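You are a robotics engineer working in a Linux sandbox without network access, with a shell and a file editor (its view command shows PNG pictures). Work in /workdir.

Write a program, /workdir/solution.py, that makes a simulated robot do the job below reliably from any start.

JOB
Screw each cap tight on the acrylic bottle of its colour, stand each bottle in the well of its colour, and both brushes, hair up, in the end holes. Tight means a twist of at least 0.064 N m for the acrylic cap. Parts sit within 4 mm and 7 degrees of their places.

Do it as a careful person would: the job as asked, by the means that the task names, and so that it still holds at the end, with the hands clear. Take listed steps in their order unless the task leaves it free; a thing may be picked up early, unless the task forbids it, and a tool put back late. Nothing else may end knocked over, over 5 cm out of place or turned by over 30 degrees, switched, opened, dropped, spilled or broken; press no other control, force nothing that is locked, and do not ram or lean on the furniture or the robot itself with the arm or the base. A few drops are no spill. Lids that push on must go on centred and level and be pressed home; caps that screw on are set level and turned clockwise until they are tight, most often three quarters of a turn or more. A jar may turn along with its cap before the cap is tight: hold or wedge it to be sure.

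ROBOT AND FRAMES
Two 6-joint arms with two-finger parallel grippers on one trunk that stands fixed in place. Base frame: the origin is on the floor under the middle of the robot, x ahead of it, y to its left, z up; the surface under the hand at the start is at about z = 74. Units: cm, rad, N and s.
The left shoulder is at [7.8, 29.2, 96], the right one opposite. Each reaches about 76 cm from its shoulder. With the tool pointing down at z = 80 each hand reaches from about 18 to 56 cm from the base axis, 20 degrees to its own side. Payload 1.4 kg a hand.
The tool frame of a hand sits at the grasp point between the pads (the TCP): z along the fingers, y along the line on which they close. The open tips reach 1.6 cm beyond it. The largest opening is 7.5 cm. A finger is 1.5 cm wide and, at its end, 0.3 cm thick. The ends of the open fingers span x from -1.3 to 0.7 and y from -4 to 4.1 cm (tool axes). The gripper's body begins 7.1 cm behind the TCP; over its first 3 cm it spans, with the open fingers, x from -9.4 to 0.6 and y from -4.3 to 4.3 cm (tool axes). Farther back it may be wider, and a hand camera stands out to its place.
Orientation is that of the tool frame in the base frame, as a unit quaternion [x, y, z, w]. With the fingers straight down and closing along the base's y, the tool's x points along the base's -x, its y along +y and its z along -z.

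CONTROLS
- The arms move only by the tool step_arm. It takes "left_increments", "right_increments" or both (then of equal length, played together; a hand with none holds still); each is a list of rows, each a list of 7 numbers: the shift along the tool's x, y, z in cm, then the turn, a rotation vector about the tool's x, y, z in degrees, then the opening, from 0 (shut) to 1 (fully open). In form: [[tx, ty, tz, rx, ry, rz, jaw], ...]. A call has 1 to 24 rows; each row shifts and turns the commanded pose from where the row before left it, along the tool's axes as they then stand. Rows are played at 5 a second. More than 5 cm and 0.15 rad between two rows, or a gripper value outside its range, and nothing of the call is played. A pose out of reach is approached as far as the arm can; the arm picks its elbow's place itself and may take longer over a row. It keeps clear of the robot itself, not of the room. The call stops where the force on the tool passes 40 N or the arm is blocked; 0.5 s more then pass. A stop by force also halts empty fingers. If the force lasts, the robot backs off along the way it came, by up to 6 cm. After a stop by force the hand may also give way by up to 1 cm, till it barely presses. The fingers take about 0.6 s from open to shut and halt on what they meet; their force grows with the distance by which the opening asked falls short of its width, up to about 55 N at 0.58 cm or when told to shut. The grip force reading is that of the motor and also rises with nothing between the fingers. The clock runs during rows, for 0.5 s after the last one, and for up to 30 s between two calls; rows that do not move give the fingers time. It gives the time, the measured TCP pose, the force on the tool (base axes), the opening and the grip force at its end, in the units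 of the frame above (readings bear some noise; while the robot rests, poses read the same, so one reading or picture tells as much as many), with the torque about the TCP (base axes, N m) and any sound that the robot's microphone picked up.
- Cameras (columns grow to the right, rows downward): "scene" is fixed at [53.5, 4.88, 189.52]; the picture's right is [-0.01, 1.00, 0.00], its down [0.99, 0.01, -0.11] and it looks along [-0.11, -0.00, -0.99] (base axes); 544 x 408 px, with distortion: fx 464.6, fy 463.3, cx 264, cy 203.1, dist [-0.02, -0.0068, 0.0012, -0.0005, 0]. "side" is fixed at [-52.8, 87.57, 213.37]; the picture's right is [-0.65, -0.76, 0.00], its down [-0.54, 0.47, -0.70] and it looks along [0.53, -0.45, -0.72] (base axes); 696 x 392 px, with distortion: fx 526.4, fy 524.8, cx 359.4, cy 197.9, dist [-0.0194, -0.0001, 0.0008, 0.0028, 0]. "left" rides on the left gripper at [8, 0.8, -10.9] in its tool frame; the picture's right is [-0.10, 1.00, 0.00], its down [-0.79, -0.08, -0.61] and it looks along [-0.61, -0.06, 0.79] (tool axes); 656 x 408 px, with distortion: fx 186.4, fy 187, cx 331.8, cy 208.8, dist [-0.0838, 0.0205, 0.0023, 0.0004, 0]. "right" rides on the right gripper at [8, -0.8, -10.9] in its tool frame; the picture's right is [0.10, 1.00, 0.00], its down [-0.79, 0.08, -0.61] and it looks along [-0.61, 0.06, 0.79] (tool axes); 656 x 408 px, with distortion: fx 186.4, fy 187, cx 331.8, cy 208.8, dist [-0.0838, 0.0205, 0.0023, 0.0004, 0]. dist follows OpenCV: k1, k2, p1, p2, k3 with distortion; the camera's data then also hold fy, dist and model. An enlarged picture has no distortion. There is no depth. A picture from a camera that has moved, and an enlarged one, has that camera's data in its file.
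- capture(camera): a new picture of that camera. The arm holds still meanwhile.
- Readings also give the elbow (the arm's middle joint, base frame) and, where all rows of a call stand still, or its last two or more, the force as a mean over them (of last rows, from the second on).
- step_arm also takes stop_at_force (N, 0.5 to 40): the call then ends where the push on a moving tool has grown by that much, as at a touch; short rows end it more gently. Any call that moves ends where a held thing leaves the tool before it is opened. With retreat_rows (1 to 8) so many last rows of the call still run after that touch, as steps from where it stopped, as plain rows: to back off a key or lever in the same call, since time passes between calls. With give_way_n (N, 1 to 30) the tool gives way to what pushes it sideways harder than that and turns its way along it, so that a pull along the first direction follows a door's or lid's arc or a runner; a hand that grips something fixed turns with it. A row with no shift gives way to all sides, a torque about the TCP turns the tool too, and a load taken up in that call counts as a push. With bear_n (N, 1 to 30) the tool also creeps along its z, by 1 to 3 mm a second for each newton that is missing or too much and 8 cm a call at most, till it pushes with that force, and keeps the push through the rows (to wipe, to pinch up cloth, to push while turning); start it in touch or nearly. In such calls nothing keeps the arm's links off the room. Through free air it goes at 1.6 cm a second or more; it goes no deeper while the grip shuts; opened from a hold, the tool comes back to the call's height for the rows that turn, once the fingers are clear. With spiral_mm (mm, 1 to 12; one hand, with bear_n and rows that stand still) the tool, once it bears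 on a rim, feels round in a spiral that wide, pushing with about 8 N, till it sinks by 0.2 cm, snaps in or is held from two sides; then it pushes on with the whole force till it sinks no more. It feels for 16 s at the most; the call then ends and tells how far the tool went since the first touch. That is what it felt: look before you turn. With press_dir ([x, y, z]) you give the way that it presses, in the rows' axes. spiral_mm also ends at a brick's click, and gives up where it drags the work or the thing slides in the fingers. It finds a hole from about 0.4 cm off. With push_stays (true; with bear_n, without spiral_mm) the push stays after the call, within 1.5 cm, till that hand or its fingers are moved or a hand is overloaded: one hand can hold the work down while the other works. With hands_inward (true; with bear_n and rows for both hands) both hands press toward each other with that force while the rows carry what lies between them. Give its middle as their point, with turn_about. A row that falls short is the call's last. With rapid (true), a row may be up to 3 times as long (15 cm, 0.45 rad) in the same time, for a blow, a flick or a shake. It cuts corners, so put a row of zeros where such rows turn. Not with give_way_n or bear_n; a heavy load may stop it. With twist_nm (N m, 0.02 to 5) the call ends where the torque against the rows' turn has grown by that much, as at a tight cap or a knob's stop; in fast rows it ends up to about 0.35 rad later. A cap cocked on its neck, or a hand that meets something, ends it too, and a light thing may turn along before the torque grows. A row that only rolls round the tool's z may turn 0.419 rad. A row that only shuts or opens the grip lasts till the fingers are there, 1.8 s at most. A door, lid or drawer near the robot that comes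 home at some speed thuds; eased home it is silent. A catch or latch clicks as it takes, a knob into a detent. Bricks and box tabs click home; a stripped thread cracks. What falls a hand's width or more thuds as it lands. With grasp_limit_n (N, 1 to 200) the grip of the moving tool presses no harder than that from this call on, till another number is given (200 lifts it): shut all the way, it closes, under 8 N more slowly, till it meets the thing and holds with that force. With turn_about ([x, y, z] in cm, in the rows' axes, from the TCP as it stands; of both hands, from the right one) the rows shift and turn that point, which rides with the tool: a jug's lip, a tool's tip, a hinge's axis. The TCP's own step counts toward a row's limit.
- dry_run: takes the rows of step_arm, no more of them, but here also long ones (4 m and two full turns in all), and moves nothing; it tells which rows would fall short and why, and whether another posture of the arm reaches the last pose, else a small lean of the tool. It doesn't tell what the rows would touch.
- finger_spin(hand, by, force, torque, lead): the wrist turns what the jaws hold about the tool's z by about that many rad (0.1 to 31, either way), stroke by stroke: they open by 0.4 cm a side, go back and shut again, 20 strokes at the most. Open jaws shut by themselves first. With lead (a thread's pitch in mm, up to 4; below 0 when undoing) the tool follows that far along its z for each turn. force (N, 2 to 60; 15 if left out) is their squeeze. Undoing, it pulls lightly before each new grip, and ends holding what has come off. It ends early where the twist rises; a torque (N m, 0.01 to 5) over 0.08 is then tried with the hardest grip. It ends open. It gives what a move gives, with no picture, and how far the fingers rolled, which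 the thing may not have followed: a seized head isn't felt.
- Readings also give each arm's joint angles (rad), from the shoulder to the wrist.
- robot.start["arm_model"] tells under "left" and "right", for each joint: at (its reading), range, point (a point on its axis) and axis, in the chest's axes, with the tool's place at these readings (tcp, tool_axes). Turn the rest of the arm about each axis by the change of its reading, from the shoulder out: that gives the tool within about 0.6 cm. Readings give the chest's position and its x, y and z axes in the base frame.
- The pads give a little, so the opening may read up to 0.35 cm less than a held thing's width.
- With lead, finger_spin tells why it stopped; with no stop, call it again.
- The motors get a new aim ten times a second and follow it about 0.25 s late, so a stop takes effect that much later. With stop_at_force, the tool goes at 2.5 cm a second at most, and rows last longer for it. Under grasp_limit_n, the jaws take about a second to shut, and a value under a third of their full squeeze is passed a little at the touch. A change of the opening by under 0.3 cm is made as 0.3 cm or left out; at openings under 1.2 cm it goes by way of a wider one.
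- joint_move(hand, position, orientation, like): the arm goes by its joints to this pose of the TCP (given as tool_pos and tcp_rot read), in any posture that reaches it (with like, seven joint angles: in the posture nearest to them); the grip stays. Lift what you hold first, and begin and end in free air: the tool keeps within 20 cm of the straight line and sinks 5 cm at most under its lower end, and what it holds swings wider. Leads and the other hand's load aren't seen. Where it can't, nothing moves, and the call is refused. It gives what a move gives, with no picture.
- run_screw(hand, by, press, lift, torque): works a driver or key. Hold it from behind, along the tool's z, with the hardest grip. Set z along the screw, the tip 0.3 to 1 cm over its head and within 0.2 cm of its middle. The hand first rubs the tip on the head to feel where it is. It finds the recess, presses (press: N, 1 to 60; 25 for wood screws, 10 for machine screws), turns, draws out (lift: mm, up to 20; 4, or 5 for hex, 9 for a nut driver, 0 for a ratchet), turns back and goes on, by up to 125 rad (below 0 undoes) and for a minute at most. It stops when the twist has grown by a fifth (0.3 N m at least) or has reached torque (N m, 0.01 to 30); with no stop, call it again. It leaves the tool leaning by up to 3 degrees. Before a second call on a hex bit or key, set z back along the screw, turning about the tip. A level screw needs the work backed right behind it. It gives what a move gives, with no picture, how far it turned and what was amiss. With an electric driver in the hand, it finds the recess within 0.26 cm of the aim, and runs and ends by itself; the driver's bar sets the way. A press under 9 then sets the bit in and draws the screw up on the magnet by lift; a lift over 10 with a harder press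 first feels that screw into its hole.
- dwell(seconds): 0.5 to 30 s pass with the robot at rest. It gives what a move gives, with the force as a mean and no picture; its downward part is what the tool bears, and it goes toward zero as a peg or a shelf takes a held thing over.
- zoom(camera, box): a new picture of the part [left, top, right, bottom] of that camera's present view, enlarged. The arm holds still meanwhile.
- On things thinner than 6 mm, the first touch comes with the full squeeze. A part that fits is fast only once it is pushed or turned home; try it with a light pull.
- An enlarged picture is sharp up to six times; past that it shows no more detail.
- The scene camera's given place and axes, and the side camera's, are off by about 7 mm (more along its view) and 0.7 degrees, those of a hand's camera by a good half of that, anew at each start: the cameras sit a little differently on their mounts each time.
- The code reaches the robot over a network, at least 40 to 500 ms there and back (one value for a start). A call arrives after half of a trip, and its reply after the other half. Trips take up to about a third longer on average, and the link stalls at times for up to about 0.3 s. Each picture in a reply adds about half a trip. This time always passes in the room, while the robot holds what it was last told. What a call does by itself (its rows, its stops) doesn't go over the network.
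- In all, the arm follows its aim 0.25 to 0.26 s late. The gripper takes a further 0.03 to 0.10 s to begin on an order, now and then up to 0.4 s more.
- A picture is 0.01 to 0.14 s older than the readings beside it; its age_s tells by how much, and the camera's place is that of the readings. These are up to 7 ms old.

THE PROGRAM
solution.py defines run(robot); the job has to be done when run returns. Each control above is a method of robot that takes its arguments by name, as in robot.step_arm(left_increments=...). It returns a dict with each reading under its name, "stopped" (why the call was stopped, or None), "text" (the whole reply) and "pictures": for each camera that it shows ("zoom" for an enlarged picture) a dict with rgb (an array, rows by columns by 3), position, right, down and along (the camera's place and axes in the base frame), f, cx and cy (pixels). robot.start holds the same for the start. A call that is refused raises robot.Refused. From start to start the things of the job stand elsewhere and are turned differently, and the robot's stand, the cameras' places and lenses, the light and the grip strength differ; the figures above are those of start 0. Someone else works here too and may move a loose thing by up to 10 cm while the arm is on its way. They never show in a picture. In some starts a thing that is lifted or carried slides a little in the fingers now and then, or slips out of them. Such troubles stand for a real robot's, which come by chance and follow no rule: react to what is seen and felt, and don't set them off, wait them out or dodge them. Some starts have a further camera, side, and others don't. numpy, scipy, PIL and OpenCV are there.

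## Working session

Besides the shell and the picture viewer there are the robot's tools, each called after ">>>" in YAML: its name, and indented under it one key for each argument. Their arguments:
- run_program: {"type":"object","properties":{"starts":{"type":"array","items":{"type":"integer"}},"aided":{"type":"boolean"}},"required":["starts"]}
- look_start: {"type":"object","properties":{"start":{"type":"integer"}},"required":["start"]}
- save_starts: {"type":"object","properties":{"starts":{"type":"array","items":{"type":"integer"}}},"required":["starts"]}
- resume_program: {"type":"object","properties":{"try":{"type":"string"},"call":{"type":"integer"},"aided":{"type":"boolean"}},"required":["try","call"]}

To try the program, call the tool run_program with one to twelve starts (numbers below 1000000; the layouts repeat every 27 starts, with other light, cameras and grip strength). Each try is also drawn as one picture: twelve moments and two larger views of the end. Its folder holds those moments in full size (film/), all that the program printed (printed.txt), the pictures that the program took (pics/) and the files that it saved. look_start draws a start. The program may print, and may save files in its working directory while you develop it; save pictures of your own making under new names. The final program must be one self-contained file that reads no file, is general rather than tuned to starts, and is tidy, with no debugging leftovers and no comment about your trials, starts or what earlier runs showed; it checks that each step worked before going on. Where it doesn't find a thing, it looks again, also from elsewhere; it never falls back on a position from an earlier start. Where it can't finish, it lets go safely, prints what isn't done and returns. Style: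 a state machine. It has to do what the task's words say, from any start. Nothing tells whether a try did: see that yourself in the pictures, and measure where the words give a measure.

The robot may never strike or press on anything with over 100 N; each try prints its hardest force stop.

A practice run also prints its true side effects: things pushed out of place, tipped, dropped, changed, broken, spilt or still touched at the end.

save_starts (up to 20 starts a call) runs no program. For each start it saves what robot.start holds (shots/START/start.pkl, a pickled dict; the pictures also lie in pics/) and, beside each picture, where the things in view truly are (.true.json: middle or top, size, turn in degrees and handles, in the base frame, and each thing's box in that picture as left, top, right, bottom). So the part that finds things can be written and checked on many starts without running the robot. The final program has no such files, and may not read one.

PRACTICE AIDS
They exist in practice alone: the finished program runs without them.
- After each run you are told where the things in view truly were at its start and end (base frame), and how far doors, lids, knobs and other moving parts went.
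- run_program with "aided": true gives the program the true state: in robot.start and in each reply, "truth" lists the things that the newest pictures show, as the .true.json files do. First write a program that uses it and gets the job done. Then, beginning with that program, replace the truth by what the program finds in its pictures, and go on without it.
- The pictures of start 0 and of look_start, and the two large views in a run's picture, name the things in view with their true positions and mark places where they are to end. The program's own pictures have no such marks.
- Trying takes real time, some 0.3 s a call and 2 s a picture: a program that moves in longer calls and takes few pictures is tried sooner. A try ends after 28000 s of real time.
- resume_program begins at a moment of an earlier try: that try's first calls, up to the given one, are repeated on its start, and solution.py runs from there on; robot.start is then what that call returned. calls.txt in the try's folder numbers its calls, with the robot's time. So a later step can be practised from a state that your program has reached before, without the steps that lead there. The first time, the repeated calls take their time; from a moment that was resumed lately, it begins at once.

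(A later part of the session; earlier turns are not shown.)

>>> run_program:
  starts: [514,515,517,518,522,524,526,530,532,536,538,539]
  aided: true

```text
start 514: the program ran to its end; ended at 708 s after 380 calls; force stops 0; side effects: none; picture: runs/041_start514/film.png
truly, at the start (base frame, cm): acrylic bottle middle [28.8, -26.7, 79.0], turned 78.0 degrees; acrylic bottle middle [40.6, 17.3, 79.0], turned -66.0 degrees; acrylic bottle middle [54.8, -22.6, 79.0], turned -35.0 degrees; acrylic bottle middle [35.3, 37.7, 79.0], turned 142.0 degrees; acrylic bottle middle [30.9, 28.3, 79.0], turned 83.0 degrees; shader brush middle [31.0, 3.3, 76.3], turned -1.0 degrees; shader brush middle [35.8, 3.3, 76.3], turned -1.0 degrees; acrylic cap middle [45.7, 22.7, 75.6], turned 104.0 degrees; acrylic cap middle [60.0, 1.3, 75.5], turned -79.0 degrees; acrylic cap middle [45.2, 29.4, 75.6], turned 102.0 degrees; acrylic cap middle [26.0, -0.1, 75.5], turned 169.0 degrees; acrylic cap middle [48.7, -27.1, 75.6], turned 96.0 degrees; painting board middle [43.0, 3.0, 75.1], turned -90.0 degrees; paint stand middle [47.6, 3.0, 77.9], turned -90.0 degrees
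truly, at the end (base frame, cm): acrylic bottle middle [28.8, -26.7, 79.0], turned 78.0 degrees; acrylic bottle middle [54.0, 38.9, 79.0], turned 166.0 degrees; acrylic bottle middle [54.8, -22.6, 79.0], turned -35.0 degrees; acrylic bottle middle [35.3, 37.7, 79.0], turned 142.0 degrees; acrylic bottle middle [30.9, 28.3, 79.0], turned 83.0 degrees; shader brush middle [31.0, 3.3, 76.3], turned -1.0 degrees; shader brush middle [35.8, 3.3, 76.3], turned -1.0 degrees; acrylic cap middle [45.7, 22.7, 75.6], turned 104.0 degrees; acrylic cap middle [54.0, 38.9, 83.4], turned -161.0 degrees; acrylic cap middle [45.2, 29.4, 75.6], turned 102.0 degrees; acrylic cap middle [26.0, -0.1, 75.5], turned 169.0 degrees; acrylic cap middle [48.7, -27.1, 75.6], turned 96.0 degrees
Not done: the cap on the bottle of well 1 is not tight.
Not done: the cap on the bottle of well 2 is not tight.
Not done: the cap on the bottle of well 3 is not tight.
Not done: the cap on the bottle of well 5 is not tight.
Not done: the bottle of well 1 is not in its place.
Not done: the bottle of well 2 is not in its place.
Not done: the bottle of well 3 is not in its place.
Not done: the bottle of well 4 is not in its place.
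Not done: the bottle of well 5 is not in its place.
Not done: a brush is not in its place.
Not done: a brush is not in its place.
calls 380 t 707.5 cpu 99 MB 293

start 515: the program ran to its end; ended at 639 s after 352 calls; force stops 0; side effects: none; picture: runs/041_start515/film.png
truly, at the start (base frame, cm): acrylic bottle middle [57.5, -4.3, 79.0], turned 109.0 degrees; acrylic bottle middle [40.7, 41.3, 79.0], turned -32.0 degrees; acrylic bottle middle [30.7, -35.0, 79.0], turned -47.0 degrees; acrylic bottle middle [33.7, 27.5, 79.0], turned 139.0 degrees; acrylic bottle middle [50.5, 33.1, 79.0], turned 89.0 degrees; shader brush middle [31.0, 3.3, 76.3], turned -1.0 degrees; shader brush middle [35.8, 3.3, 76.3], turned -1.0 degrees; acrylic cap middle [32.1, -11.0, 75.6], turned -27.0 degrees; acrylic cap middle [39.5, -31.0, 75.6], turned 132.0 degrees; acrylic cap middle [56.4, 19.0, 75.6], turned -172.0 degrees; acrylic cap middle [32.8, -17.4, 75.6], turned 142.0 degrees; acrylic cap middle [41.4, -19.4, 75.6], turned 103.0 degrees; painting board middle [43.0, 3.0, 75.1], turned -90.0 degrees; paint stand middle [47.6, 3.0, 77.9], turned -90.0 degrees
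truly, at the end (base frame, cm): acrylic bottle middle [57.5, -4.3, 79.0], turned 109.0 degrees; acrylic bottle middle [40.7, 41.3, 79.0], turned -31.0 degrees; acrylic bottle middle [30.7, -35.0, 79.0], turned -47.0 degrees; acrylic bottle middle [47.9, -27.0, 79.0], turned 102.0 degrees; acrylic bottle middle [50.5, 33.1, 79.0], turned 89.0 degrees; shader brush middle [31.0, 3.2, 76.3], turned -1.0 degrees; shader brush middle [35.8, 3.2, 76.3], turned -1.0 degrees; acrylic cap middle [32.1, -11.0, 75.6], turned -27.0 degrees; acrylic cap middle [39.5, -31.0, 75.6], turned 132.0 degrees; acrylic cap middle [56.4, 19.0, 75.6], turned -172.0 degrees; acrylic cap middle [47.9, -27.0, 83.4], turned 44.0 degrees; acrylic cap middle [41.4, -19.4, 75.6], turned 103.0 degrees
Not done: the cap on the bottle of well 1 is not tight.
Not done: the cap on the bottle of well 3 is not tight.
Not done: the cap on the bottle of well 4 is not tight.
Not done: the cap on the bottle of well 5 is not tight.
Not done: the bottle of well 1 is not in its place.
Not done: the bottle of well 2 is not in its place.
Not done: the bottle of well 3 is not in its place.
Not done: the bottle of well 4 is not in its place.
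Not done: the bottle of well 5 is not in its place.
Not done: a brush is not in its place.
Not done: a brush is not in its place.
calls 352 t 638.7 cpu 86 MB 298

start 517: the program ran to its end; ended at 729 s after 409 calls; force stops 0; side effects: none; picture: runs/041_start517/film.png
truly, at the start (base frame, cm): acrylic bottle middle [26.4, -21.4, 79.0], turned 47.0 degrees; acrylic bottle middle [51.9, 17.5, 79.0], turned -150.0 degrees; acrylic bottle middle [27.0, -11.7, 79.0], turned -90.0 degrees; acrylic bottle middle [31.0, 33.4, 79.0], turned -74.0 degrees; acrylic bottle middle [51.4, 36.2, 79.0], turned -113.0 degrees; shader brush middle [26.0, 8.3, 76.3], turned -1.0 degrees; shader brush middle [30.8, 8.3, 76.3], turned -1.0 degrees; acrylic cap middle [55.0, 26.3, 75.5], turned -22.0 degrees; acrylic cap middle [20.5, -18.6, 75.4], turned -142.0 degrees; acrylic cap middle [30.6, 43.2, 75.6], turned 78.0 degrees; acrylic cap middle [35.5, -13.6, 75.6], turned 16.0 degrees; acrylic cap middle [21.0, 8.9, 75.5], turned -61.0 degrees; painting board middle [38.0, 8.0, 75.1], turned -90.0 degrees; paint stand middle [42.6, 8.0, 77.9], turned -90.0 degrees; paint stand leaflet middle [69.7, -1.3, 87.3], turned -99.0 degrees
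truly, at the end (base frame, cm): acrylic bottle middle [26.4, -21.4, 79.0], turned 47.0 degrees; acrylic bottle middle [51.9, 17.5, 79.0], turned -150.0 degrees; acrylic bottle middle [27.0, -11.7, 79.0], turned -90.0 degrees; acrylic bottle middle [41.1, -16.4, 79.0], turned 165.0 degrees; acrylic bottle middle [51.4, 36.2, 79.0], turned -113.0 degrees; shader brush middle [26.0, 8.2, 76.3], turned -1.0 degrees; shader brush middle [30.8, 8.2, 76.3], turned -1.0 degrees; acrylic cap middle [55.0, 26.3, 75.5], turned -22.0 degrees; acrylic cap middle [20.5, -18.6, 75.4], turned -142.0 degrees; acrylic cap middle [30.6, 43.2, 75.6], turned 78.0 degrees; acrylic cap middle [41.1, -16.4, 83.4], turned -45.0 degrees; acrylic cap middle [20.9, 8.9, 75.5], turned -61.0 degrees
Not done: the cap on the bottle of well 1 is not tight.
Not done: the cap on the bottle of well 3 is not tight.
Not done: the cap on the bottle of well 4 is not tight.
Not done: the cap on the bottle of well 5 is not tight.
Not done: the bottle of well 1 is not in its place.
Not done: the bottle of well 2 is not in its place.
Not done: the bottle of well 3 is not in its place.
Not done: the bottle of well 4 is not in its place.
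Not done: the bottle of well 5 is not in its place.
Not done: a brush is not in its place.
Not done: a brush is not in its place.
calls 409 t 728.8 cpu 117 MB 294

start 518: the program ran to its end; ended at 669 s after 357 calls; force stops 0; side effects: none; picture: runs/041_start518/film.png
truly, at the start (base frame, cm): acrylic bottle middle [54.4, -15.8, 79.0], turned -151.0 degrees; acrylic bottle middle [29.6, 10.1, 79.0], turned -1.0 degrees; acrylic bottle middle [47.2, -30.7, 79.0], turned -180.0 degrees; acrylic bottle middle [49.6, 31.7, 79.0], turned 144.0 degrees; acrylic bottle middle [56.1, 17.7, 79.0], turned 4.0 degrees; shader brush middle [31.0, -6.7, 76.3], turned -1.0 degrees; shader brush middle [35.8, -6.7, 76.3], turned -1.0 degrees; acrylic cap middle [55.5, 1.8, 75.6], turned 170.0 degrees; acrylic cap middle [49.7, -41.6, 75.6], turned 175.0 degrees; acrylic cap middle [47.5, 15.8, 75.6], turned 122.0 degrees; acrylic cap middle [48.4, -35.5, 75.6], turned -106.0 degrees; acrylic cap middle [39.8, -47.7, 75.5], turned 85.0 degrees; painting board middle [43.0, -7.0, 75.1], turned -90.0 degrees; paint stand middle [47.6, -7.0, 77.9], turned -90.0 degrees
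truly, at the end (base frame, cm): acrylic bottle middle [54.4, -15.8, 79.0], turned -151.0 degrees; acrylic bottle middle [29.6, 10.1, 79.0], turned -1.0 degrees; acrylic bottle middle [45.9, -28.8, 79.0], turned 152.0 degrees; acrylic bottle middle [49.6, 31.7, 79.0], turned 144.0 degrees; acrylic bottle middle [56.1, 17.7, 79.0], turned 4.0 degrees; shader brush middle [31.0, -6.7, 76.3], turned -1.0 degrees; shader brush middle [35.8, -6.7, 76.3], turned -1.0 degrees; acrylic cap middle [55.5, 1.8, 75.6], turned 170.0 degrees; acrylic cap middle [49.7, -41.6, 75.6], turned 175.0 degrees; acrylic cap middle [45.9, -28.8, 83.4], turned -55.0 degrees; acrylic cap middle [48.4, -35.5, 75.6], turned -106.0 degrees; acrylic cap middle [39.8, -47.7, 75.5], turned 85.0 degrees
Not done: the cap on the bottle of well 1 is not tight.
Not done: the cap on the bottle of well 2 is not tight.
Not done: the cap on the bottle of well 4 is not tight.
Not done: the cap on the bottle of well 5 is not tight.
Not done: the bottle of well 1 is not in its place.
Not done: the bottle of well 2 is not in its place.
Not done: the bottle of well 3 is not in its place.
Not done: the bottle of well 4 is not in its place.
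Not done: the bottle of well 5 is not in its place.
Not done: a brush is not in its place.
Not done: a brush is not in its place.
calls 357 t 668.8 cpu 97 MB 298

start 522: the program ran to its end; ended at 634 s after 367 calls; force stops 0; side effects: none; picture: runs/041_start522/film.png
truly, at the start (base frame, cm): acrylic bottle middle [37.0, -26.0, 79.0], turned -41.0 degrees; acrylic bottle middle [24.3, 26.7, 79.0], turned 70.0 degrees; acrylic bottle middle [26.2, -30.2, 79.0], turned 30.0 degrees; acrylic bottle middle [43.4, 43.7, 79.0], turned 76.0 degrees; acrylic bottle middle [26.2, 47.7, 79.0], turned 82.0 degrees; shader brush middle [26.0, 8.3, 76.3], turned -1.0 degrees; shader brush middle [30.8, 8.3, 76.3], turned -1.0 degrees; acrylic cap middle [35.3, 10.2, 75.6], turned -168.0 degrees; acrylic cap middle [52.0, -4.1, 75.6], turned 43.0 degrees; acrylic cap middle [39.9, 38.0, 75.6], turned -96.0 degrees; acrylic cap middle [35.0, -31.7, 75.6], turned -19.0 degrees; acrylic cap middle [33.9, -12.3, 75.6], turned -85.0 degrees; painting board middle [38.0, 8.0, 75.1], turned -90.0 degrees; paint stand middle [42.6, 8.0, 77.9], turned -90.0 degrees
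truly, at the end (base frame, cm): acrylic bottle middle [51.2, 44.2, 79.0], turned 44.0 degrees; acrylic bottle middle [24.3, 26.7, 79.0], turned 70.0 degrees; acrylic bottle middle [26.2, -30.2, 79.0], turned 30.0 degrees; acrylic bottle middle [43.4, 43.7, 79.0], turned 76.0 degrees; acrylic bottle middle [26.2, 47.7, 79.0], turned 82.0 degrees; shader brush middle [26.0, 8.3, 76.3], turned -1.0 degrees; shader brush middle [30.8, 8.3, 76.3], turned -1.0 degrees; acrylic cap middle [51.2, 44.2, 83.4], turned 142.0 degrees; acrylic cap middle [52.0, -4.1, 75.6], turned 43.0 degrees; acrylic cap middle [39.9, 38.0, 75.6], turned -96.0 degrees; acrylic cap middle [35.0, -31.7, 75.6], turned -19.0 degrees; acrylic cap middle [33.9, -12.3, 75.6], turned -85.0 degrees
Not done: the cap on the bottle of well 1 is not tight.
Not done: the cap on the bottle of well 2 is not tight.
Not done: the cap on the bottle of well 3 is not tight.
Not done: the cap on the bottle of well 4 is not tight.
Not done: the bottle of well 1 is not in its place.
Not done: the bottle of well 2 is not in its place.
Not done: the bottle of well 3 is not in its place.
Not done: the bottle of well 4 is not in its place.
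Not done: the bottle of well 5 is not in its place.
Not done: a brush is not in its place.
Not done: a brush is not in its place.
calls 367 t 633.7 cpu 100 MB 294

start 524: the program ran to its end; ended at 771 s after 422 calls; force stops 0; side effects: none; picture: runs/041_start524/film.png
truly, at the start (base frame, cm): acrylic bottle middle [52.8, -31.8, 79.0], turned -76.0 degrees; acrylic bottle middle [41.0, 24.7, 79.0], turned 90.0 degrees; acrylic bottle middle [43.3, -38.6, 79.0], turned 179.0 degrees; acrylic bottle middle [55.9, 36.5, 79.0], turned 43.0 degrees; acrylic bottle middle [64.7, -8.4, 79.0], turned 48.0 degrees; shader brush middle [41.0, -1.7, 76.3], turned -1.0 degrees; shader brush middle [45.8, -1.7, 76.3], turned -1.0 degrees; acrylic cap middle [50.4, -4.1, 75.6], turned -145.0 degrees; acrylic cap middle [50.9, -38.8, 75.6], turned 0.0 degrees; acrylic cap middle [37.2, 36.1, 75.6], turned 61.0 degrees; acrylic cap middle [43.5, -16.5, 75.6], turned -17.0 degrees; acrylic cap middle [65.5, -31.6, 75.6], turned -14.0 degrees; painting board middle [53.0, -2.0, 75.1], turned -90.0 degrees; paint stand middle [57.6, -2.0, 77.9], turned -90.0 degrees
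truly, at the end (base frame, cm): acrylic bottle middle [52.8, -31.8, 79.0], turned -76.0 degrees; acrylic bottle middle [46.2, 19.9, 79.0], turned 31.0 degrees; acrylic bottle middle [43.3, -38.6, 79.0], turned 179.0 degrees; acrylic bottle middle [55.9, 36.5, 79.0], turned 43.0 degrees; acrylic bottle middle [64.7, -8.4, 79.0], turned 49.0 degrees; shader brush middle [41.0, -1.7, 76.3], turned -1.0 degrees; shader brush middle [45.8, -1.7, 76.3], turned -1.0 degrees; acrylic cap middle [50.4, -4.1, 75.6], turned -145.0 degrees; acrylic cap middle [46.2, 19.9, 83.4], turned -105.0 degrees; acrylic cap middle [37.2, 36.1, 75.6], turned 61.0 degrees; acrylic cap middle [43.5, -16.5, 75.6], turned -17.0 degrees; acrylic cap middle [65.5, -31.6, 75.6], turned -14.0 degrees
Not done: the cap on the bottle of well 1 is not tight.
Not done: the cap on the bottle of well 2 is not tight.
Not done: the cap on the bottle of well 3 is not tight.
Not done: the cap on the bottle of well 5 is not tight.
Not done: the bottle of well 1 is not in its place.
Not done: the bottle of well 2 is not in its place.
Not done: the bottle of well 3 is not in its place.
Not done: the bottle of well 4 is not in its place.
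Not done: the bottle of well 5 is not in its place.
Not done: a brush is not in its place.
Not done: a brush is not in its place.
calls 422 t 771.1 cpu 106 MB 296

start 526: the program ran to its end; ended at 642 s after 326 calls; force stops 0; side effects: none; picture: runs/041_start526/film.png
truly, at the start (base frame, cm): acrylic bottle middle [50.1, -35.7, 79.0], turned 160.0 degrees; acrylic bottle middle [32.6, 14.7, 79.0], turned 75.0 degrees; acrylic bottle middle [36.6, -28.4, 79.0], turned -54.0 degrees; acrylic bottle middle [43.8, 37.4, 79.0], turned -106.0 degrees; acrylic bottle middle [38.1, 23.2, 79.0], turned 17.0 degrees; shader brush middle [36.0, -1.7, 76.3], turned -1.0 degrees; shader brush middle [40.8, -1.7, 76.3], turned -1.0 degrees; acrylic cap middle [37.0, 35.7, 75.6], turned 8.0 degrees; acrylic cap middle [63.2, -20.3, 75.6], turned 51.0 degrees; acrylic cap middle [38.5, 18.1, 75.6], turned -7.0 degrees; acrylic cap middle [39.6, -19.2, 75.6], turned 50.0 degrees; acrylic cap middle [31.0, -10.6, 75.5], turned -49.0 degrees; painting board middle [48.0, -2.0, 75.1], turned -90.0 degrees; paint stand middle [52.6, -2.0, 77.9], turned -90.0 degrees
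truly, at the end (base frame, cm): acrylic bottle middle [50.1, -35.7, 79.0], turned 160.0 degrees; acrylic bottle middle [32.6, 14.7, 79.0], turned 75.0 degrees; acrylic bottle middle [36.6, -28.4, 79.0], turned -54.0 degrees; acrylic bottle middle [43.8, 37.4, 79.0], turned -106.0 degrees; acrylic bottle middle [47.0, 22.0, 79.0], turned 60.0 degrees; shader brush middle [36.0, -1.7, 76.3], turned -1.0 degrees; shader brush middle [40.8, -1.7, 76.3], turned -1.0 degrees; acrylic cap middle [37.0, 35.7, 75.6], turned 8.0 degrees; acrylic cap middle [63.2, -20.3, 75.6], turned 51.0 degrees; acrylic cap middle [38.5, 18.1, 75.6], turned -7.0 degrees; acrylic cap middle [39.6, -19.2, 75.6], turned 50.0 degrees; acrylic cap middle [31.0, -10.6, 75.5], turned -49.0 degrees
Not done: the cap on the bottle of well 1 is not tight.
Not done: the cap on the bottle of well 2 is not tight.
Not done: the cap on the bottle of well 3 is not tight.
Not done: the cap on the bottle of well 4 is not tight.
Not done: the cap on the bottle of well 5 is not tight.
Not done: the bottle of well 1 is not in its place.
Not done: the bottle of well 2 is not in its place.
Not done: the bottle of well 3 is not in its place.
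Not done: the bottle of well 4 is not in its place.
Not done: the bottle of well 5 is not in its place.
Not done: a brush is not in its place.
Not done: a brush is not in its place.
calls 326 t 642.2 cpu 109 MB 296

start 530: the program ran to its end; ended at 534 s after 270 calls; force stops 0; side effects: none; picture: runs/041_start530/film.png
truly, at the start (base frame, cm): acrylic bottle middle [48.5, -22.5, 79.0], turned 158.0 degrees; acrylic bottle middle [47.5, 34.7, 79.0], turned -8.0 degrees; acrylic bottle middle [39.0, -20.4, 79.0], turned -48.0 degrees; acrylic bottle middle [56.0, 5.8, 79.0], turned -44.0 degrees; acrylic bottle middle [43.6, 22.9, 79.0], turned -121.0 degrees; shader brush middle [31.0, -1.7, 76.3], turned -1.0 degrees; shader brush middle [35.8, -1.7, 76.3], turned -1.0 degrees; acrylic cap middle [42.3, 39.2, 75.4], turned -114.0 degrees; acrylic cap middle [39.7, -36.2, 75.6], turned -63.0 degrees; acrylic cap middle [28.4, 28.5, 75.6], turned 25.0 degrees; acrylic cap middle [29.1, -41.9, 75.6], turned 129.0 degrees; acrylic cap middle [54.4, -15.8, 75.6], turned 34.0 degrees; painting board middle [43.0, -2.0, 75.1], turned -90.0 degrees; paint stand middle [47.6, -2.0, 77.9], turned -90.0 degrees
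truly, at the end (base frame, cm): acrylic bottle middle [48.5, -22.5, 79.0], turned 158.0 degrees; acrylic bottle middle [47.5, 34.7, 79.0], turned -8.0 degrees; acrylic bottle middle [33.8, 21.9, 79.0], turned -45.0 degrees; acrylic bottle middle [56.0, 5.8, 79.0], turned -44.0 degrees; acrylic bottle middle [43.6, 22.9, 79.0], turned -121.0 degrees; shader brush middle [31.0, -1.7, 76.3], turned -1.0 degrees; shader brush middle [35.8, -1.7, 76.3], turned -1.0 degrees; acrylic cap middle [42.3, 39.2, 75.4], turned -114.0 degrees; acrylic cap middle [39.7, -36.2, 75.6], turned -63.0 degrees; acrylic cap middle [28.4, 28.5, 75.6], turned 25.0 degrees; acrylic cap middle [29.1, -41.9, 75.6], turned 129.0 degrees; acrylic cap middle [54.4, -15.8, 75.6], turned 34.0 degrees
Not done: the cap on the bottle of well 1 is not tight.
Not done: the cap on the bottle of well 2 is not tight.
Not done: the cap on the bottle of well 3 is not tight.
Not done: the cap on the bottle of well 4 is not tight.
Not done: the cap on the bottle of well 5 is not tight.
Not done: the bottle of well 1 is not in its place.
Not done: the bottle of well 2 is not in its place.
Not done: the bottle of well 3 is not in its place.
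Not done: the bottle of well 4 is not in its place.
Not done: the bottle of well 5 is not in its place.
Not done: a brush is not in its place.
Not done: a brush is not in its place.
calls 270 t 533.9 cpu 112 MB 311

start 532: the program ran to its end; ended at 765 s after 447 calls; force stops 0; side effects: none; picture: runs/041_start532/film.png
truly, at the start (base frame, cm): acrylic bottle middle [59.3, -19.8, 79.0], turned -1.0 degrees; acrylic bottle middle [45.5, 40.3, 79.0], turned -153.0 degrees; acrylic bottle middle [63.0, -13.9, 79.0], turned -112.0 degrees; acrylic bottle middle [61.0, 32.5, 79.0], turned -155.0 degrees; acrylic bottle middle [35.5, 25.5, 79.0], turned -161.0 degrees; shader brush middle [36.0, 3.3, 76.3], turned -1.0 degrees; shader brush middle [40.8, 3.3, 76.3], turned -1.0 degrees; acrylic cap middle [39.9, 32.1, 75.6], turned -92.0 degrees; acrylic cap middle [34.7, -19.3, 75.6], turned -164.0 degrees; acrylic cap middle [33.6, 42.9, 75.6], turned 127.0 degrees; acrylic cap middle [39.1, -35.2, 75.6], turned 76.0 degrees; acrylic cap middle [46.2, -16.0, 75.6], turned -83.0 degrees; painting board middle [48.0, 3.0, 75.1], turned -90.0 degrees; paint stand middle [52.6, 3.0, 77.9], turned -90.0 degrees
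truly, at the end (base frame, cm): acrylic bottle middle [59.3, -19.8, 79.0], turned -1.0 degrees; acrylic bottle middle [45.5, 40.3, 79.0], turned -153.0 degrees; acrylic bottle middle [63.0, -13.9, 79.0], turned -112.0 degrees; acrylic bottle middle [61.0, 32.5, 79.0], turned -155.0 degrees; acrylic bottle middle [45.1, -20.8, 79.0], turned 106.0 degrees; shader brush middle [36.0, 3.3, 76.3], turned -1.0 degrees; shader brush middle [40.8, 3.3, 76.3], turned -1.0 degrees; acrylic cap middle [39.9, 32.1, 75.6], turned -92.0 degrees; acrylic cap middle [34.7, -19.3, 75.6], turned -164.0 degrees; acrylic cap middle [33.6, 42.9, 75.6], turned 127.0 degrees; acrylic cap middle [39.1, -35.2, 75.6], turned 76.0 degrees; acrylic cap middle [45.1, -20.8, 83.4], turned -72.0 degrees
Not done: the cap on the bottle of well 2 is not tight.
Not done: the cap on the bottle of well 3 is not tight.
Not done: the cap on the bottle of well 4 is not tight.
Not done: the cap on the bottle of well 5 is not tight.
Not done: the bottle of well 1 is not in its place.
Not done: the bottle of well 2 is not in its place.
Not done: the bottle of well 3 is not in its place.
Not done: the bottle of well 4 is not in its place.
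Not done: the bottle of well 5 is not in its place.
Not done: a brush is not in its place.
Not done: a brush is not in its place.
calls 447 t 764.8 cpu 112 MB 296

start 536: the program ran to its end; ended at 667 s after 344 calls; force stops 0; side effects: none; picture: runs/041_start536/film.png
truly, at the start (base frame, cm): acrylic bottle middle [31.1, -46.9, 79.0], turned -164.0 degrees; acrylic bottle middle [36.8, 12.4, 79.0], turned -126.0 degrees; acrylic bottle middle [46.5, -47.6, 79.0], turned 71.0 degrees; acrylic bottle middle [49.5, -1.0, 79.0], turned 37.0 degrees; acrylic bottle middle [26.6, 14.0, 79.0], turned -10.0 degrees; shader brush middle [26.0, -11.7, 76.3], turned -1.0 degrees; shader brush middle [30.8, -11.7, 76.3], turned -1.0 degrees; acrylic cap middle [20.2, 8.0, 75.4], turned 82.0 degrees; acrylic cap middle [24.7, -34.5, 75.6], turned 176.0 degrees; acrylic cap middle [22.0, 19.3, 75.6], turned -79.0 degrees; acrylic cap middle [25.4, -27.7, 75.6], turned 50.0 degrees; acrylic cap middle [49.9, -25.0, 75.6], turned -161.0 degrees; paint stand middle [42.6, -12.0, 77.9], turned -90.0 degrees; painting board middle [38.0, -12.0, 75.1], turned -90.0 degrees; paint stand leaflet middle [67.9, -21.2, 87.3], turned -85.0 degrees
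truly, at the end (base frame, cm): acrylic bottle middle [31.1, -46.9, 79.0], turned -164.0 degrees; acrylic bottle middle [47.0, 12.0, 79.0], turned -162.0 degrees; acrylic bottle middle [46.5, -47.6, 79.0], turned 71.0 degrees; acrylic bottle middle [49.5, -1.0, 79.0], turned 37.0 degrees; acrylic bottle middle [26.6, 14.0, 79.0], turned -10.0 degrees; shader brush middle [26.0, -11.7, 76.3], turned -1.0 degrees; shader brush middle [30.8, -11.7, 76.3], turned -1.0 degrees; acrylic cap middle [20.2, 8.0, 75.4], turned 82.0 degrees; acrylic cap middle [24.7, -34.5, 75.6], turned 176.0 degrees; acrylic cap middle [22.0, 19.3, 75.6], turned -79.0 degrees; acrylic cap middle [25.4, -27.7, 75.6], turned 50.0 degrees; acrylic cap middle [49.9, -25.0, 75.6], turned -161.0 degrees
Not done: the cap on the bottle of well 1 is not tight.
Not done: the cap on the bottle of well 2 is not tight.
Not done: the cap on the bottle of well 3 is not tight.
Not done: the cap on the bottle of well 4 is not tight.
Not done: the cap on the bottle of well 5 is not tight.
Not done: the bottle of well 1 is not in its place.
Not done: the bottle of well 2 is not in its place.
Not done: the bottle of well 3 is not in its place.
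Not done: the bottle of well 4 is not in its place.
Not done: the bottle of well 5 is not in its place.
Not done: a brush is not in its place.
Not done: a brush is not in its place.
calls 344 t 666.8 cpu 105 MB 295

start 538: the program ran to its end; ended at 533 s after 292 calls; force stops 0; side effects: none; picture: runs/041_start538/film.png
truly, at the start (base frame, cm): acrylic bottle middle [47.6, -20.9, 79.0], turned -178.0 degrees; acrylic bottle middle [22.4, 27.2, 79.0], turned -82.0 degrees; acrylic bottle middle [41.0, -32.7, 79.0], turned -168.0 degrees; acrylic bottle middle [49.5, 5.1, 79.0], turned -127.0 degrees; acrylic bottle middle [22.2, 40.8, 79.0], turned -3.0 degrees; shader brush middle [26.0, 3.3, 76.3], turned -1.0 degrees; shader brush middle [30.8, 3.3, 76.3], turned -1.0 degrees; acrylic cap middle [37.3, 25.4, 75.6], turned -172.0 degrees; acrylic cap middle [40.1, -27.0, 75.6], turned -28.0 degrees; acrylic cap middle [35.8, 34.7, 75.6], turned 177.0 degrees; acrylic cap middle [20.4, -14.3, 75.4], turned -83.0 degrees; acrylic cap middle [36.2, -6.5, 75.6], turned -157.0 degrees; paint stand middle [42.6, 3.0, 77.9], turned -90.0 degrees; painting board middle [38.0, 3.0, 75.1], turned -90.0 degrees; paint stand leaflet middle [68.5, 6.7, 87.3], turned -96.0 degrees
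truly, at the end (base frame, cm): acrylic bottle middle [31.2, 21.0, 79.0], turned 165.0 degrees; acrylic bottle middle [22.4, 27.2, 79.0], turned -82.0 degrees; acrylic bottle middle [41.0, -32.7, 79.0], turned -168.0 degrees; acrylic bottle middle [49.5, 5.1, 79.0], turned -127.0 degrees; acrylic bottle middle [22.2, 40.8, 79.0], turned -3.0 degrees; shader brush middle [26.0, 3.3, 76.3], turned -1.0 degrees; shader brush middle [31.0, 3.3, 76.3], turned 0.0 degrees; acrylic cap middle [37.3, 25.4, 75.6], turned -172.0 degrees; acrylic cap middle [40.1, -27.0, 75.6], turned -28.0 degrees; acrylic cap middle [35.8, 34.7, 75.6], turned 177.0 degrees; acrylic cap middle [20.4, -14.3, 75.4], turned -83.0 degrees; acrylic cap middle [36.2, -6.5, 75.6], turned -157.0 degrees
PICK: the bottle of well 5 is not to be seen where it should be
Not done: the cap on the bottle of well 1 is not tight.
Not done: the cap on the bottle of well 2 is not tight.
Not done: the cap on the bottle of well 3 is not tight.
Not done: the cap on the bottle of well 4 is not tight.
Not done: the cap on the bottle of well 5 is not tight.
Not done: the bottle of well 1 is not in its place.
Not done: the bottle of well 2 is not in its place.
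Not done: the bottle of well 3 is not in its place.
Not done: the bottle of well 4 is not in its place.
Not done: the bottle of well 5 is not in its place.
Not done: a brush is not in its place.
Not done: a brush is not in its place.
calls 292 t 532.7 cpu 120 MB 297

start 539: the program ran to its end; ended at 866 s after 440 calls; force stops 0; side effects: none; picture: runs/041_start539/film.png
truly, at the start (base frame, cm): acrylic bottle middle [43.6, -27.5, 79.0], turned -93.0 degrees; acrylic bottle middle [50.3, 5.3, 79.0], turned 89.0 degrees; acrylic bottle middle [21.8, -33.0, 79.0], turned -98.0 degrees; acrylic bottle middle [52.2, 21.5, 79.0], turned 31.0 degrees; acrylic bottle middle [60.7, -11.0, 79.0], turned -40.0 degrees; shader brush middle [34.8, -1.9, 76.3], turned -46.0 degrees; shader brush middle [38.2, -5.3, 76.3], turned -46.0 degrees; acrylic cap middle [36.8, 6.1, 75.6], turned -114.0 degrees; acrylic cap middle [19.2, -15.3, 75.6], turned 154.0 degrees; acrylic cap middle [63.9, 9.6, 75.6], turned 166.0 degrees; acrylic cap middle [25.2, -24.6, 75.6], turned 113.0 degrees; acrylic cap middle [41.4, -34.1, 75.6], turned 92.0 degrees; paint stand middle [46.4, -13.9, 77.9], turned -135.0 degrees; painting board middle [43.1, -10.6, 75.1], turned -135.0 degrees; paint stand leaflet middle [67.1, -28.5, 87.3], turned -136.0 degrees
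truly, at the end (base frame, cm): acrylic bottle middle [56.8, -15.6, 79.0], turned -180.0 degrees; acrylic bottle middle [50.3, 5.3, 79.0], turned 89.0 degrees; acrylic bottle middle [21.7, -33.0, 79.0], turned -98.0 degrees; acrylic bottle middle [52.2, 21.5, 79.0], turned 31.0 degrees; acrylic bottle middle [60.6, -11.1, 79.0], turned -40.0 degrees; shader brush middle [34.8, -1.9, 76.3], turned -46.0 degrees; shader brush middle [38.2, -5.3, 76.3], turned -46.0 degrees; acrylic cap middle [56.8, -15.6, 83.4], turned 52.0 degrees; acrylic cap middle [19.1, -15.4, 75.6], turned 154.0 degrees; acrylic cap middle [63.9, 9.6, 75.6], turned 166.0 degrees; acrylic cap middle [25.1, -24.6, 75.6], turned 113.0 degrees; acrylic cap middle [41.4, -34.1, 75.6], turned 92.0 degrees
Not done: the cap on the bottle of well 1 is not tight.
Not done: the cap on the bottle of well 2 is not tight.
Not done: the cap on the bottle of well 3 is not tight.
Not done: the cap on the bottle of well 4 is not tight.
Not done: the bottle of well 1 is not in its place.
Not done: the bottle of well 2 is not in its place.
Not done: the bottle of well 3 is not in its place.
Not done: the bottle of well 4 is not in its place.
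Not done: the bottle of well 5 is not in its place.
Not done: a brush is not in its place.
Not done: a brush is not in its place.
calls 440 t 865.5 cpu 120 MB 299
```

```bash
cd /workdir; cp runs/039_start493/solution.py solution.py; R=$(ls runs | tail -1 | cut -c1-3); for d in runs/${R}_*; do echo "== $d"; awk '/^LAY/{match($0,/well [0-9]/); w=substr($0,RSTART,RLENGTH); print} /^POKED/{p=1} /!!!|Traceback|Error/{print} p&&(/^POKED|^PULL|^PICK|^UPRIGHT|^VERIFY|placed/||index($0,"      the bottle of " w)){print}' $d/log.txt | cut -c1-210; done
```

```text
== runs/041_start514
LAY the bottle of well 4 capped -1
POKED
      the bottle of well 4 9.850000000000001 (array([42.69, 12.98, 76.46]), 'err [ 0.08 -0.05  0.15] tilt 88.7/90')
PULL call 305 t 554 cpu 68 the bottle of well 4 left cost 1.78 pull 3.2 h 8.4 tipz 3.19 toolz [-0.    0.26 -0.97] at [-4.91  9.43  1.86] axis [ 0.01 -1.    0.02]
      the bottle of well 4 9.850000000000001 (array([41.31, 13.21, 76.38]), 'err [0.09 0.05 0.08] tilt 89.6/90')
PICK call 352 t 639 cpu 95 the bottle of well 4 left cost 7.63 lean 25 held -65 from [41.31 13.21 76.38] -> [54.11 39.5  74.6 ] 
    placed the bottle of well 4 [54.05 39.62 74.7 ]  ([54.0, 38.9, 79.0], 166.0, 0) None
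UPRIGHT AGAIN
== runs/041_start515
LAY the bottle of well 2 capped -1
POKED
      the bottle of well 2 9.850000000000001 (array([42.48, 11.96, 76.18]), 'err [ 0.03 -0.05 -0.12] tilt 90.0/90')
PULL call 271 t 480 cpu 61 the bottle of well 2 left cost 1.02 pull 4.2 h 9.1 tipz 2.47 toolz [ 0.34 -0.   -0.94] at [-5.07  9.17  1.58] axis [0.01 1.   0.  ]
      the bottle of well 2 9.850000000000001 (array([40.59, 11.71, 76.25]), 'err [ 0.07  0.02 -0.16] tilt 89.7/90')
PICK call 318 t 562 cpu 83 the bottle of well 2 left cost 7.52 lean 25 held -65 from [40.59 11.71 76.25] -> [ 48.07 -27.19  74.6 ] 
    placed the bottle of well 2 [ 48.36 -27.24  74.84]  ([47.9, -27.0, 79.0], 102.0, 0) None
UPRIGHT AGAIN
== runs/041_start517
LAY the bottle of well 2 capped 1
POKED
      the bottle of well 2 9.850000000000001 (array([48.37,  8.21, 76.36]), 'err [0.06 0.06 0.06] tilt 89.8/90')
PULL call 311 t 542 cpu 76 the bottle of well 2 left cost 1.48 pull 4.2 h 0.4 tipz 3.22 toolz [ 0.18 -0.25 -0.95] at [5.14 1.99 1.76] axis [-0.04  1.    0.  ]
      the bottle of well 2 9.850000000000001 (array([50.2 ,  8.35, 76.29]), 'err [ 0.09  0.11 -0.02] tilt 89.3/90')
PICK call 357 t 619 cpu 107 the bottle of well 2 left cost 8.25 lean 1 held 90 from [50.2   8.35 76.29] -> [31.64 29.15 76.35] LYING
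    placed the bottle of well 2 [31.64 29.16 76.33]  ([31.1, 26.6, 76.3], 180.0, 90) None
PICK call 380 t 680 cpu 113 the bottle of well 2 left cost 5.35 lean 20 held -70 from [31.62 24.24 76.32] -> [ 41.63 -17.78  74.6 ] 
    placed the bottle of well 2 [ 41.81 -17.9   74.77]  ([41.1, -16.4, 79.0], 165.0, 0) None
UPRIGHT AGAIN
== runs/041_start518
LAY the bottle of well 3 capped -1
POKED
      the bottle of well 3 9.850000000000001 (array([42.23, -8.01, 76.37]), 'err [0.01 0.12 0.06] tilt 89.3/90')
PULL call 282 t 513 cpu 64 the bottle of well 3 left cost 0.56 pull 2.4 h 8.4 tipz 2.45 toolz [ 0.17 -0.26 -0.95] at [-5.29 -3.16  1.77] axis [-0.    1.    0.01]
      the bottle of well 3 9.850000000000001 (array([40.82, -8.26, 76.38]), 'err [-0.    0.   -0.03] tilt 89.1/90')
PICK call 327 t 594 cpu 93 the bottle of well 3 right cost 5.90 lean 14 held -75 from [40.82 -8.26 76.38] -> [ 46.16 -26.81  74.6 ] 
    placed the bottle of well 3 [ 46.12 -26.83  74.46]  ([45.9, -28.8, 79.0], 152.0, 0) None
UPRIGHT AGAIN
== runs/041_start522
LAY the bottle of well 5 capped -1
POKED
      the bottle of well 5 9.850000000000001 (array([36.82,  6.62, 76.31]), 'err [0.07 0.05 0.02] tilt 90.5/90')
PULL call 284 t 470 cpu 68 the bottle of well 5 right cost 0.61 pull 2.4 h 8.4 tipz 2.31 toolz [ 0.    0.26 -0.97] at [-5.44 -0.07  1.71] axis [-0.01 -1.   -0.01]
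      the bottle of well 5 9.850000000000001 (array([35.93,  6.79, 76.31]), 'err [ 0.06 -0.    0.01] tilt 90.2/90')
PICK call 334 t 561 cpu 97 the bottle of well 5 left cost 10.82 lean 25 held -65 from [35.93  6.79 76.31] -> [50.37 42.8  74.6 ] 
    placed the bottle of well 5 [50.48 42.71 74.65]  ([51.2, 44.2, 79.0], 44.0, 0) None
UPRIGHT AGAIN
== runs/041_start524
LAY the bottle of well 4 capped -1
POKED
      the bottle of well 4 9.850000000000001 (array([52.57,  9.59, 76.27]), 'err [ 0.07 -0.03 -0.03] tilt 89.4/90')
PULL call 313 t 564 cpu 74 the bottle of well 4 right cost 1.16 pull 2.4 h 8.5 tipz 2.51 toolz [ 0.17  0.49 -0.85] at [-5.05 10.65  1.67] axis [-0.04 -1.    0.01]
      the bottle of well 4 9.850000000000001 (array([51.38,  9.72, 76.2 ]), 'err [ 0.04 -0.04 -0.1 ] tilt 89.2/90')
PICK call 363 t 655 cpu 98 the bottle of well 4 left cost 15.60 lean 4 held 85 from [51.38  9.72 76.2 ] -> [48.05 26.03 76.35] LYING
    placed the bottle of well 4 [48.11 26.15 76.38]  ([48.1, 29.5, 76.3], -180.0, 90) None
PICK call 384 t 710 cpu 102 the bottle of well 4 left cost 11.30 lean 40 held -50 from [48.08 31.07 76.37] -> [46.03 20.96 74.6 ] 
    placed the bottle of well 4 [46.14 20.95 74.54]  ([46.2, 19.9, 79.0], 31.0, 0) None
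UPRIGHT AGAIN
== runs/041_start526
LAY the bottle of well 1 open -1
POKED
      the bottle of well 1 8.82 (array([46.58,  3.42, 76.24]), 'err [-0.02 -0.03 -0.06] tilt 89.2/90')
PULL call 180 t 353 cpu 60 the bottle of well 1 left cost 0.73 pull 2.4 h 8.6 tipz 2.35 toolz [ 0.06 -0.5  -0.87] at [-5.61  4.86  1.64] axis [ 0.13 -0.99  0.01]
      the bottle of well 1 8.82 (array([45.95,  3.57, 76.3 ]), 'err [0.06 0.02 0.  ] tilt 89.5/90')
PULL call 226 t 442 cpu 80 the bottle of well 1 right cost 0.42 pull 2.4 h 7.4 tipz 2.06 toolz [-0.06  0.3  -0.95] at [-6.24  5.01  1.7 ] axis [-0.36 -0.93  0.01]
      the bottle of well 1 8.82 (array([44.72,  4.41, 76.3 ]), 'err [ 0.03 -0.05 -0.  ] tilt 90.1/90')
PICK call 275 t 538 cpu 101 the bottle of well 1 left cost 8.83 lean 10 held 80 from [44.72  4.41 76.3 ] -> [40.7  30.99 76.35] LYING
    placed the bottle of well 1 [40.77 30.9  76.3 ]  ([41.1, 26.1, 76.3], 1.0, 90) None
PICK call 297 t 590 cpu 106 the bottle of well 1 left cost 3.81 lean 29 held -60 from [40.79 26.49 76.41] -> [46.68 22.55 74.6 ] 
    placed the bottle of well 1 [46.65 22.66 74.52]  ([47.0, 22.0, 79.0], 60.0, 0) None
UPRIGHT AGAIN
== runs/041_start530
LAY the bottle of well 3 open -1
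POKED
      the bottle of well 3 8.82 (array([41.39, -8.86, 76.33]), 'err [-0.06 -0.06  0.03] tilt 89.4/90')
PULL call 177 t 339 cpu 73 the bottle of well 3 right cost 0.32 pull 4.2 h 8.0 tipz 1.93 toolz [-0.17 -0.   -0.98] at [-5.56 -8.75  1.73] axis [-0.    1.    0.01]
      the bottle of well 3 8.82 (array([39.51, -9.49, 76.39]), 'err [-0.03 -0.08  0.09] tilt 89.8/90')
PICK call 223 t 426 cpu 104 the bottle of well 3 right cost 6.25 lean 5 held -95 from [39.51 -9.49 76.39] -> [ 30.25 -15.02  76.35] LYING
    placed the bottle of well 3 [ 30.08 -14.94  76.32]  ([33.9, -20.0, 76.3], -135.0, 90) None
PICK call 245 t 489 cpu 109 the bottle of well 3 right cost 3.58 lean 30 held -60 from [ 33.19 -18.07  76.3 ] -> [33.25 23.87 74.6 ] 
    placed the bottle of well 3 [32.99 23.95 74.74]  ([33.8, 21.9, 79.0], -45.0, 0) None
UPRIGHT AGAIN
== runs/041_start532
LAY the bottle of well 1 capped -1
POKED
      the bottle of well 1 9.850000000000001 (array([47.96,  4.55, 76.19]), 'err [ 0.08 -0.05 -0.11] tilt 89.8/90')
PULL call 311 t 517 cpu 67 the bottle of well 1 left cost 2.35 pull 3.2 h 8.4 tipz 2.85 toolz [-0.01 -0.26 -0.97] at [-5.09  2.07  1.59] axis [0.05 1.   0.  ]
      the bottle of well 1 9.850000000000001 (array([46.61,  4.52, 76.22]), 'err [ 0.07  0.01 -0.18] tilt 90.0/90')
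VERIFY call 356 t 597 cpu 87 
      the bottle of well 1 9.850000000000001 (array([46.61,  4.48, 76.24]), 'err [ 0.07 -0.03 -0.16] tilt 89.7/90')
PICK call 401 t 681 cpu 105 the bottle of well 1 right cost 31.35 lean 35 held -125 from [46.61  4.48 76.24] -> [ 36.37 -27.49  76.35] LYING
    placed the bottle of well 1 [ 36.26 -27.42  76.36]  ([40.4, -27.0, 76.4], 90.0, 90) None
PICK call 424 t 728 cpu 109 the bottle of well 1 right cost 6.51 lean 15 held -75 from [ 41.18 -27.41  76.4 ] -> [ 45.33 -21.51  74.6 ] 
    placed the bottle of well 1 [ 45.19 -21.58  74.51]  ([45.1, -20.8, 79.0], 106.0, 0) None
UPRIGHT AGAIN
== runs/041_start536
LAY the bottle of well 4 open 1
POKED
      the bottle of well 4 8.82 (array([48.27, -9.74, 76.41]), 'err [-0.06 -0.1   0.11] tilt 89.5/90')
PULL call 192 t 371 cpu 62 the bottle of well 4 right cost 0.86 pull 3.2 h 7.5 tipz 2.49 toolz [-0.11  0.51 -0.85] at [5.04 2.99 1.81] axis [-0.05 -1.    0.01]
      the bottle of well 4 8.82 (array([49.13, -9.65, 76.25]), 'err [-0.1   0.01 -0.05] tilt 90.3/90')
PULL call 242 t 461 cpu 78 the bottle of well 4 right cost 0.18 pull 3.2 h 8.0 tipz 1.63 toolz [ 0.17  0.04 -0.98] at [5.9  3.1  1.65] axis [ 0.28 -0.96 -0.01]
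      the bottle of well 4 8.82 (array([50.55, -8.8 , 76.32]), 'err [-0.1   0.08  0.02] tilt 89.9/90')
PICK call 290 t 550 cpu 97 the bottle of well 4 right cost 7.82 lean 20 held -110 from [50.55 -8.8  76.32] -> [28.79  2.46 76.35] LYING
    placed the bottle of well 4 [28.55  2.61 76.6 ]  ([30.9, 6.1, 76.4], -44.0, 90) None
PICK call 315 t 609 cpu 102 the bottle of well 4 left cost 3.15 lean 30 held -60 from [31.67  5.73 76.57] -> [48.02 11.28 74.6 ] 
    placed the bottle of well 4 [47.77 11.53 74.51]  ([47.0, 12.0, 79.0], -162.0, 0) None
UPRIGHT AGAIN
== runs/041_start538
LAY the bottle of well 5 open -1
  !!! Trouble('the bottle of well 5 is not to be seen where it should be') 
POKED
      the bottle of well 5 8.82 (array([37.49,  2.9 , 76.06]), 'err [-0.04 -0.07 -0.24] tilt 90.9/90')
PULL call 215 t 378 cpu 89 the bottle of well 5 right cost 0.79 pull 4.2 h 8.0 tipz 1.58 toolz [ 0.17 -0.01 -0.98] at [-5.34 -0.36  1.46] axis [ 0.06  1.   -0.01]
      the bottle of well 5 8.82 (array([36.52,  2.83, 76.31]), 'err [ 0.   -0.04  0.01] tilt 89.9/90')
PICK call 263 t 464 cpu 117 the bottle of well 5 left cost 27.34 lean 45 held 45 from [36.52  2.83 76.31] -> [31.18 21.25 74.6 ] 
    placed the bottle of well 5 [31.18 21.35 74.75]  ([31.2, 21.0, 79.0], 165.0, 0) None
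UPRIGHT AGAIN
== runs/041_start539
LAY the bottle of well 5 capped -1
POKED
      the bottle of well 5 9.850000000000001 (array([ 43.15, -10.53,  76.47]), 'err [ 0.02 -0.02  0.22] tilt 95.9/90')
PULL call 328 t 620 cpu 76 the bottle of well 5 left cost 1.44 pull 2.4 h 8.3 tipz 2.50 toolz [-0.09 -0.3  -0.95] at [-5.24  0.03  1.87] axis [ 0.06  0.99 -0.1 ]
      the bottle of well 5 9.850000000000001 (array([ 42.62, -10.06,  76.16]), 'err [ 0.02 -0.07 -0.14] tilt 90.0/90')
PICK call 384 t 742 cpu 109 the bottle of well 5 right cost 11.69 lean 5 held -85 from [ 42.62 -10.06  76.16] -> [ 27.27 -22.16  76.35] LYING
    placed the bottle of well 5 [ 27.27 -22.28  76.45]  ([26.9, -17.7, 76.3], -180.0, 90) None
PICK call 409 t 812 cpu 116 the bottle of well 5 right cost 8.70 lean 15 held -75 from [ 27.26 -17.36  76.43] -> [ 56.98 -16.05  74.6 ] 
    placed the bottle of well 5 [ 57.15 -16.19  74.66]  ([56.8, -15.6, 79.0], -180.0, 0) None
UPRIGHT AGAIN
```

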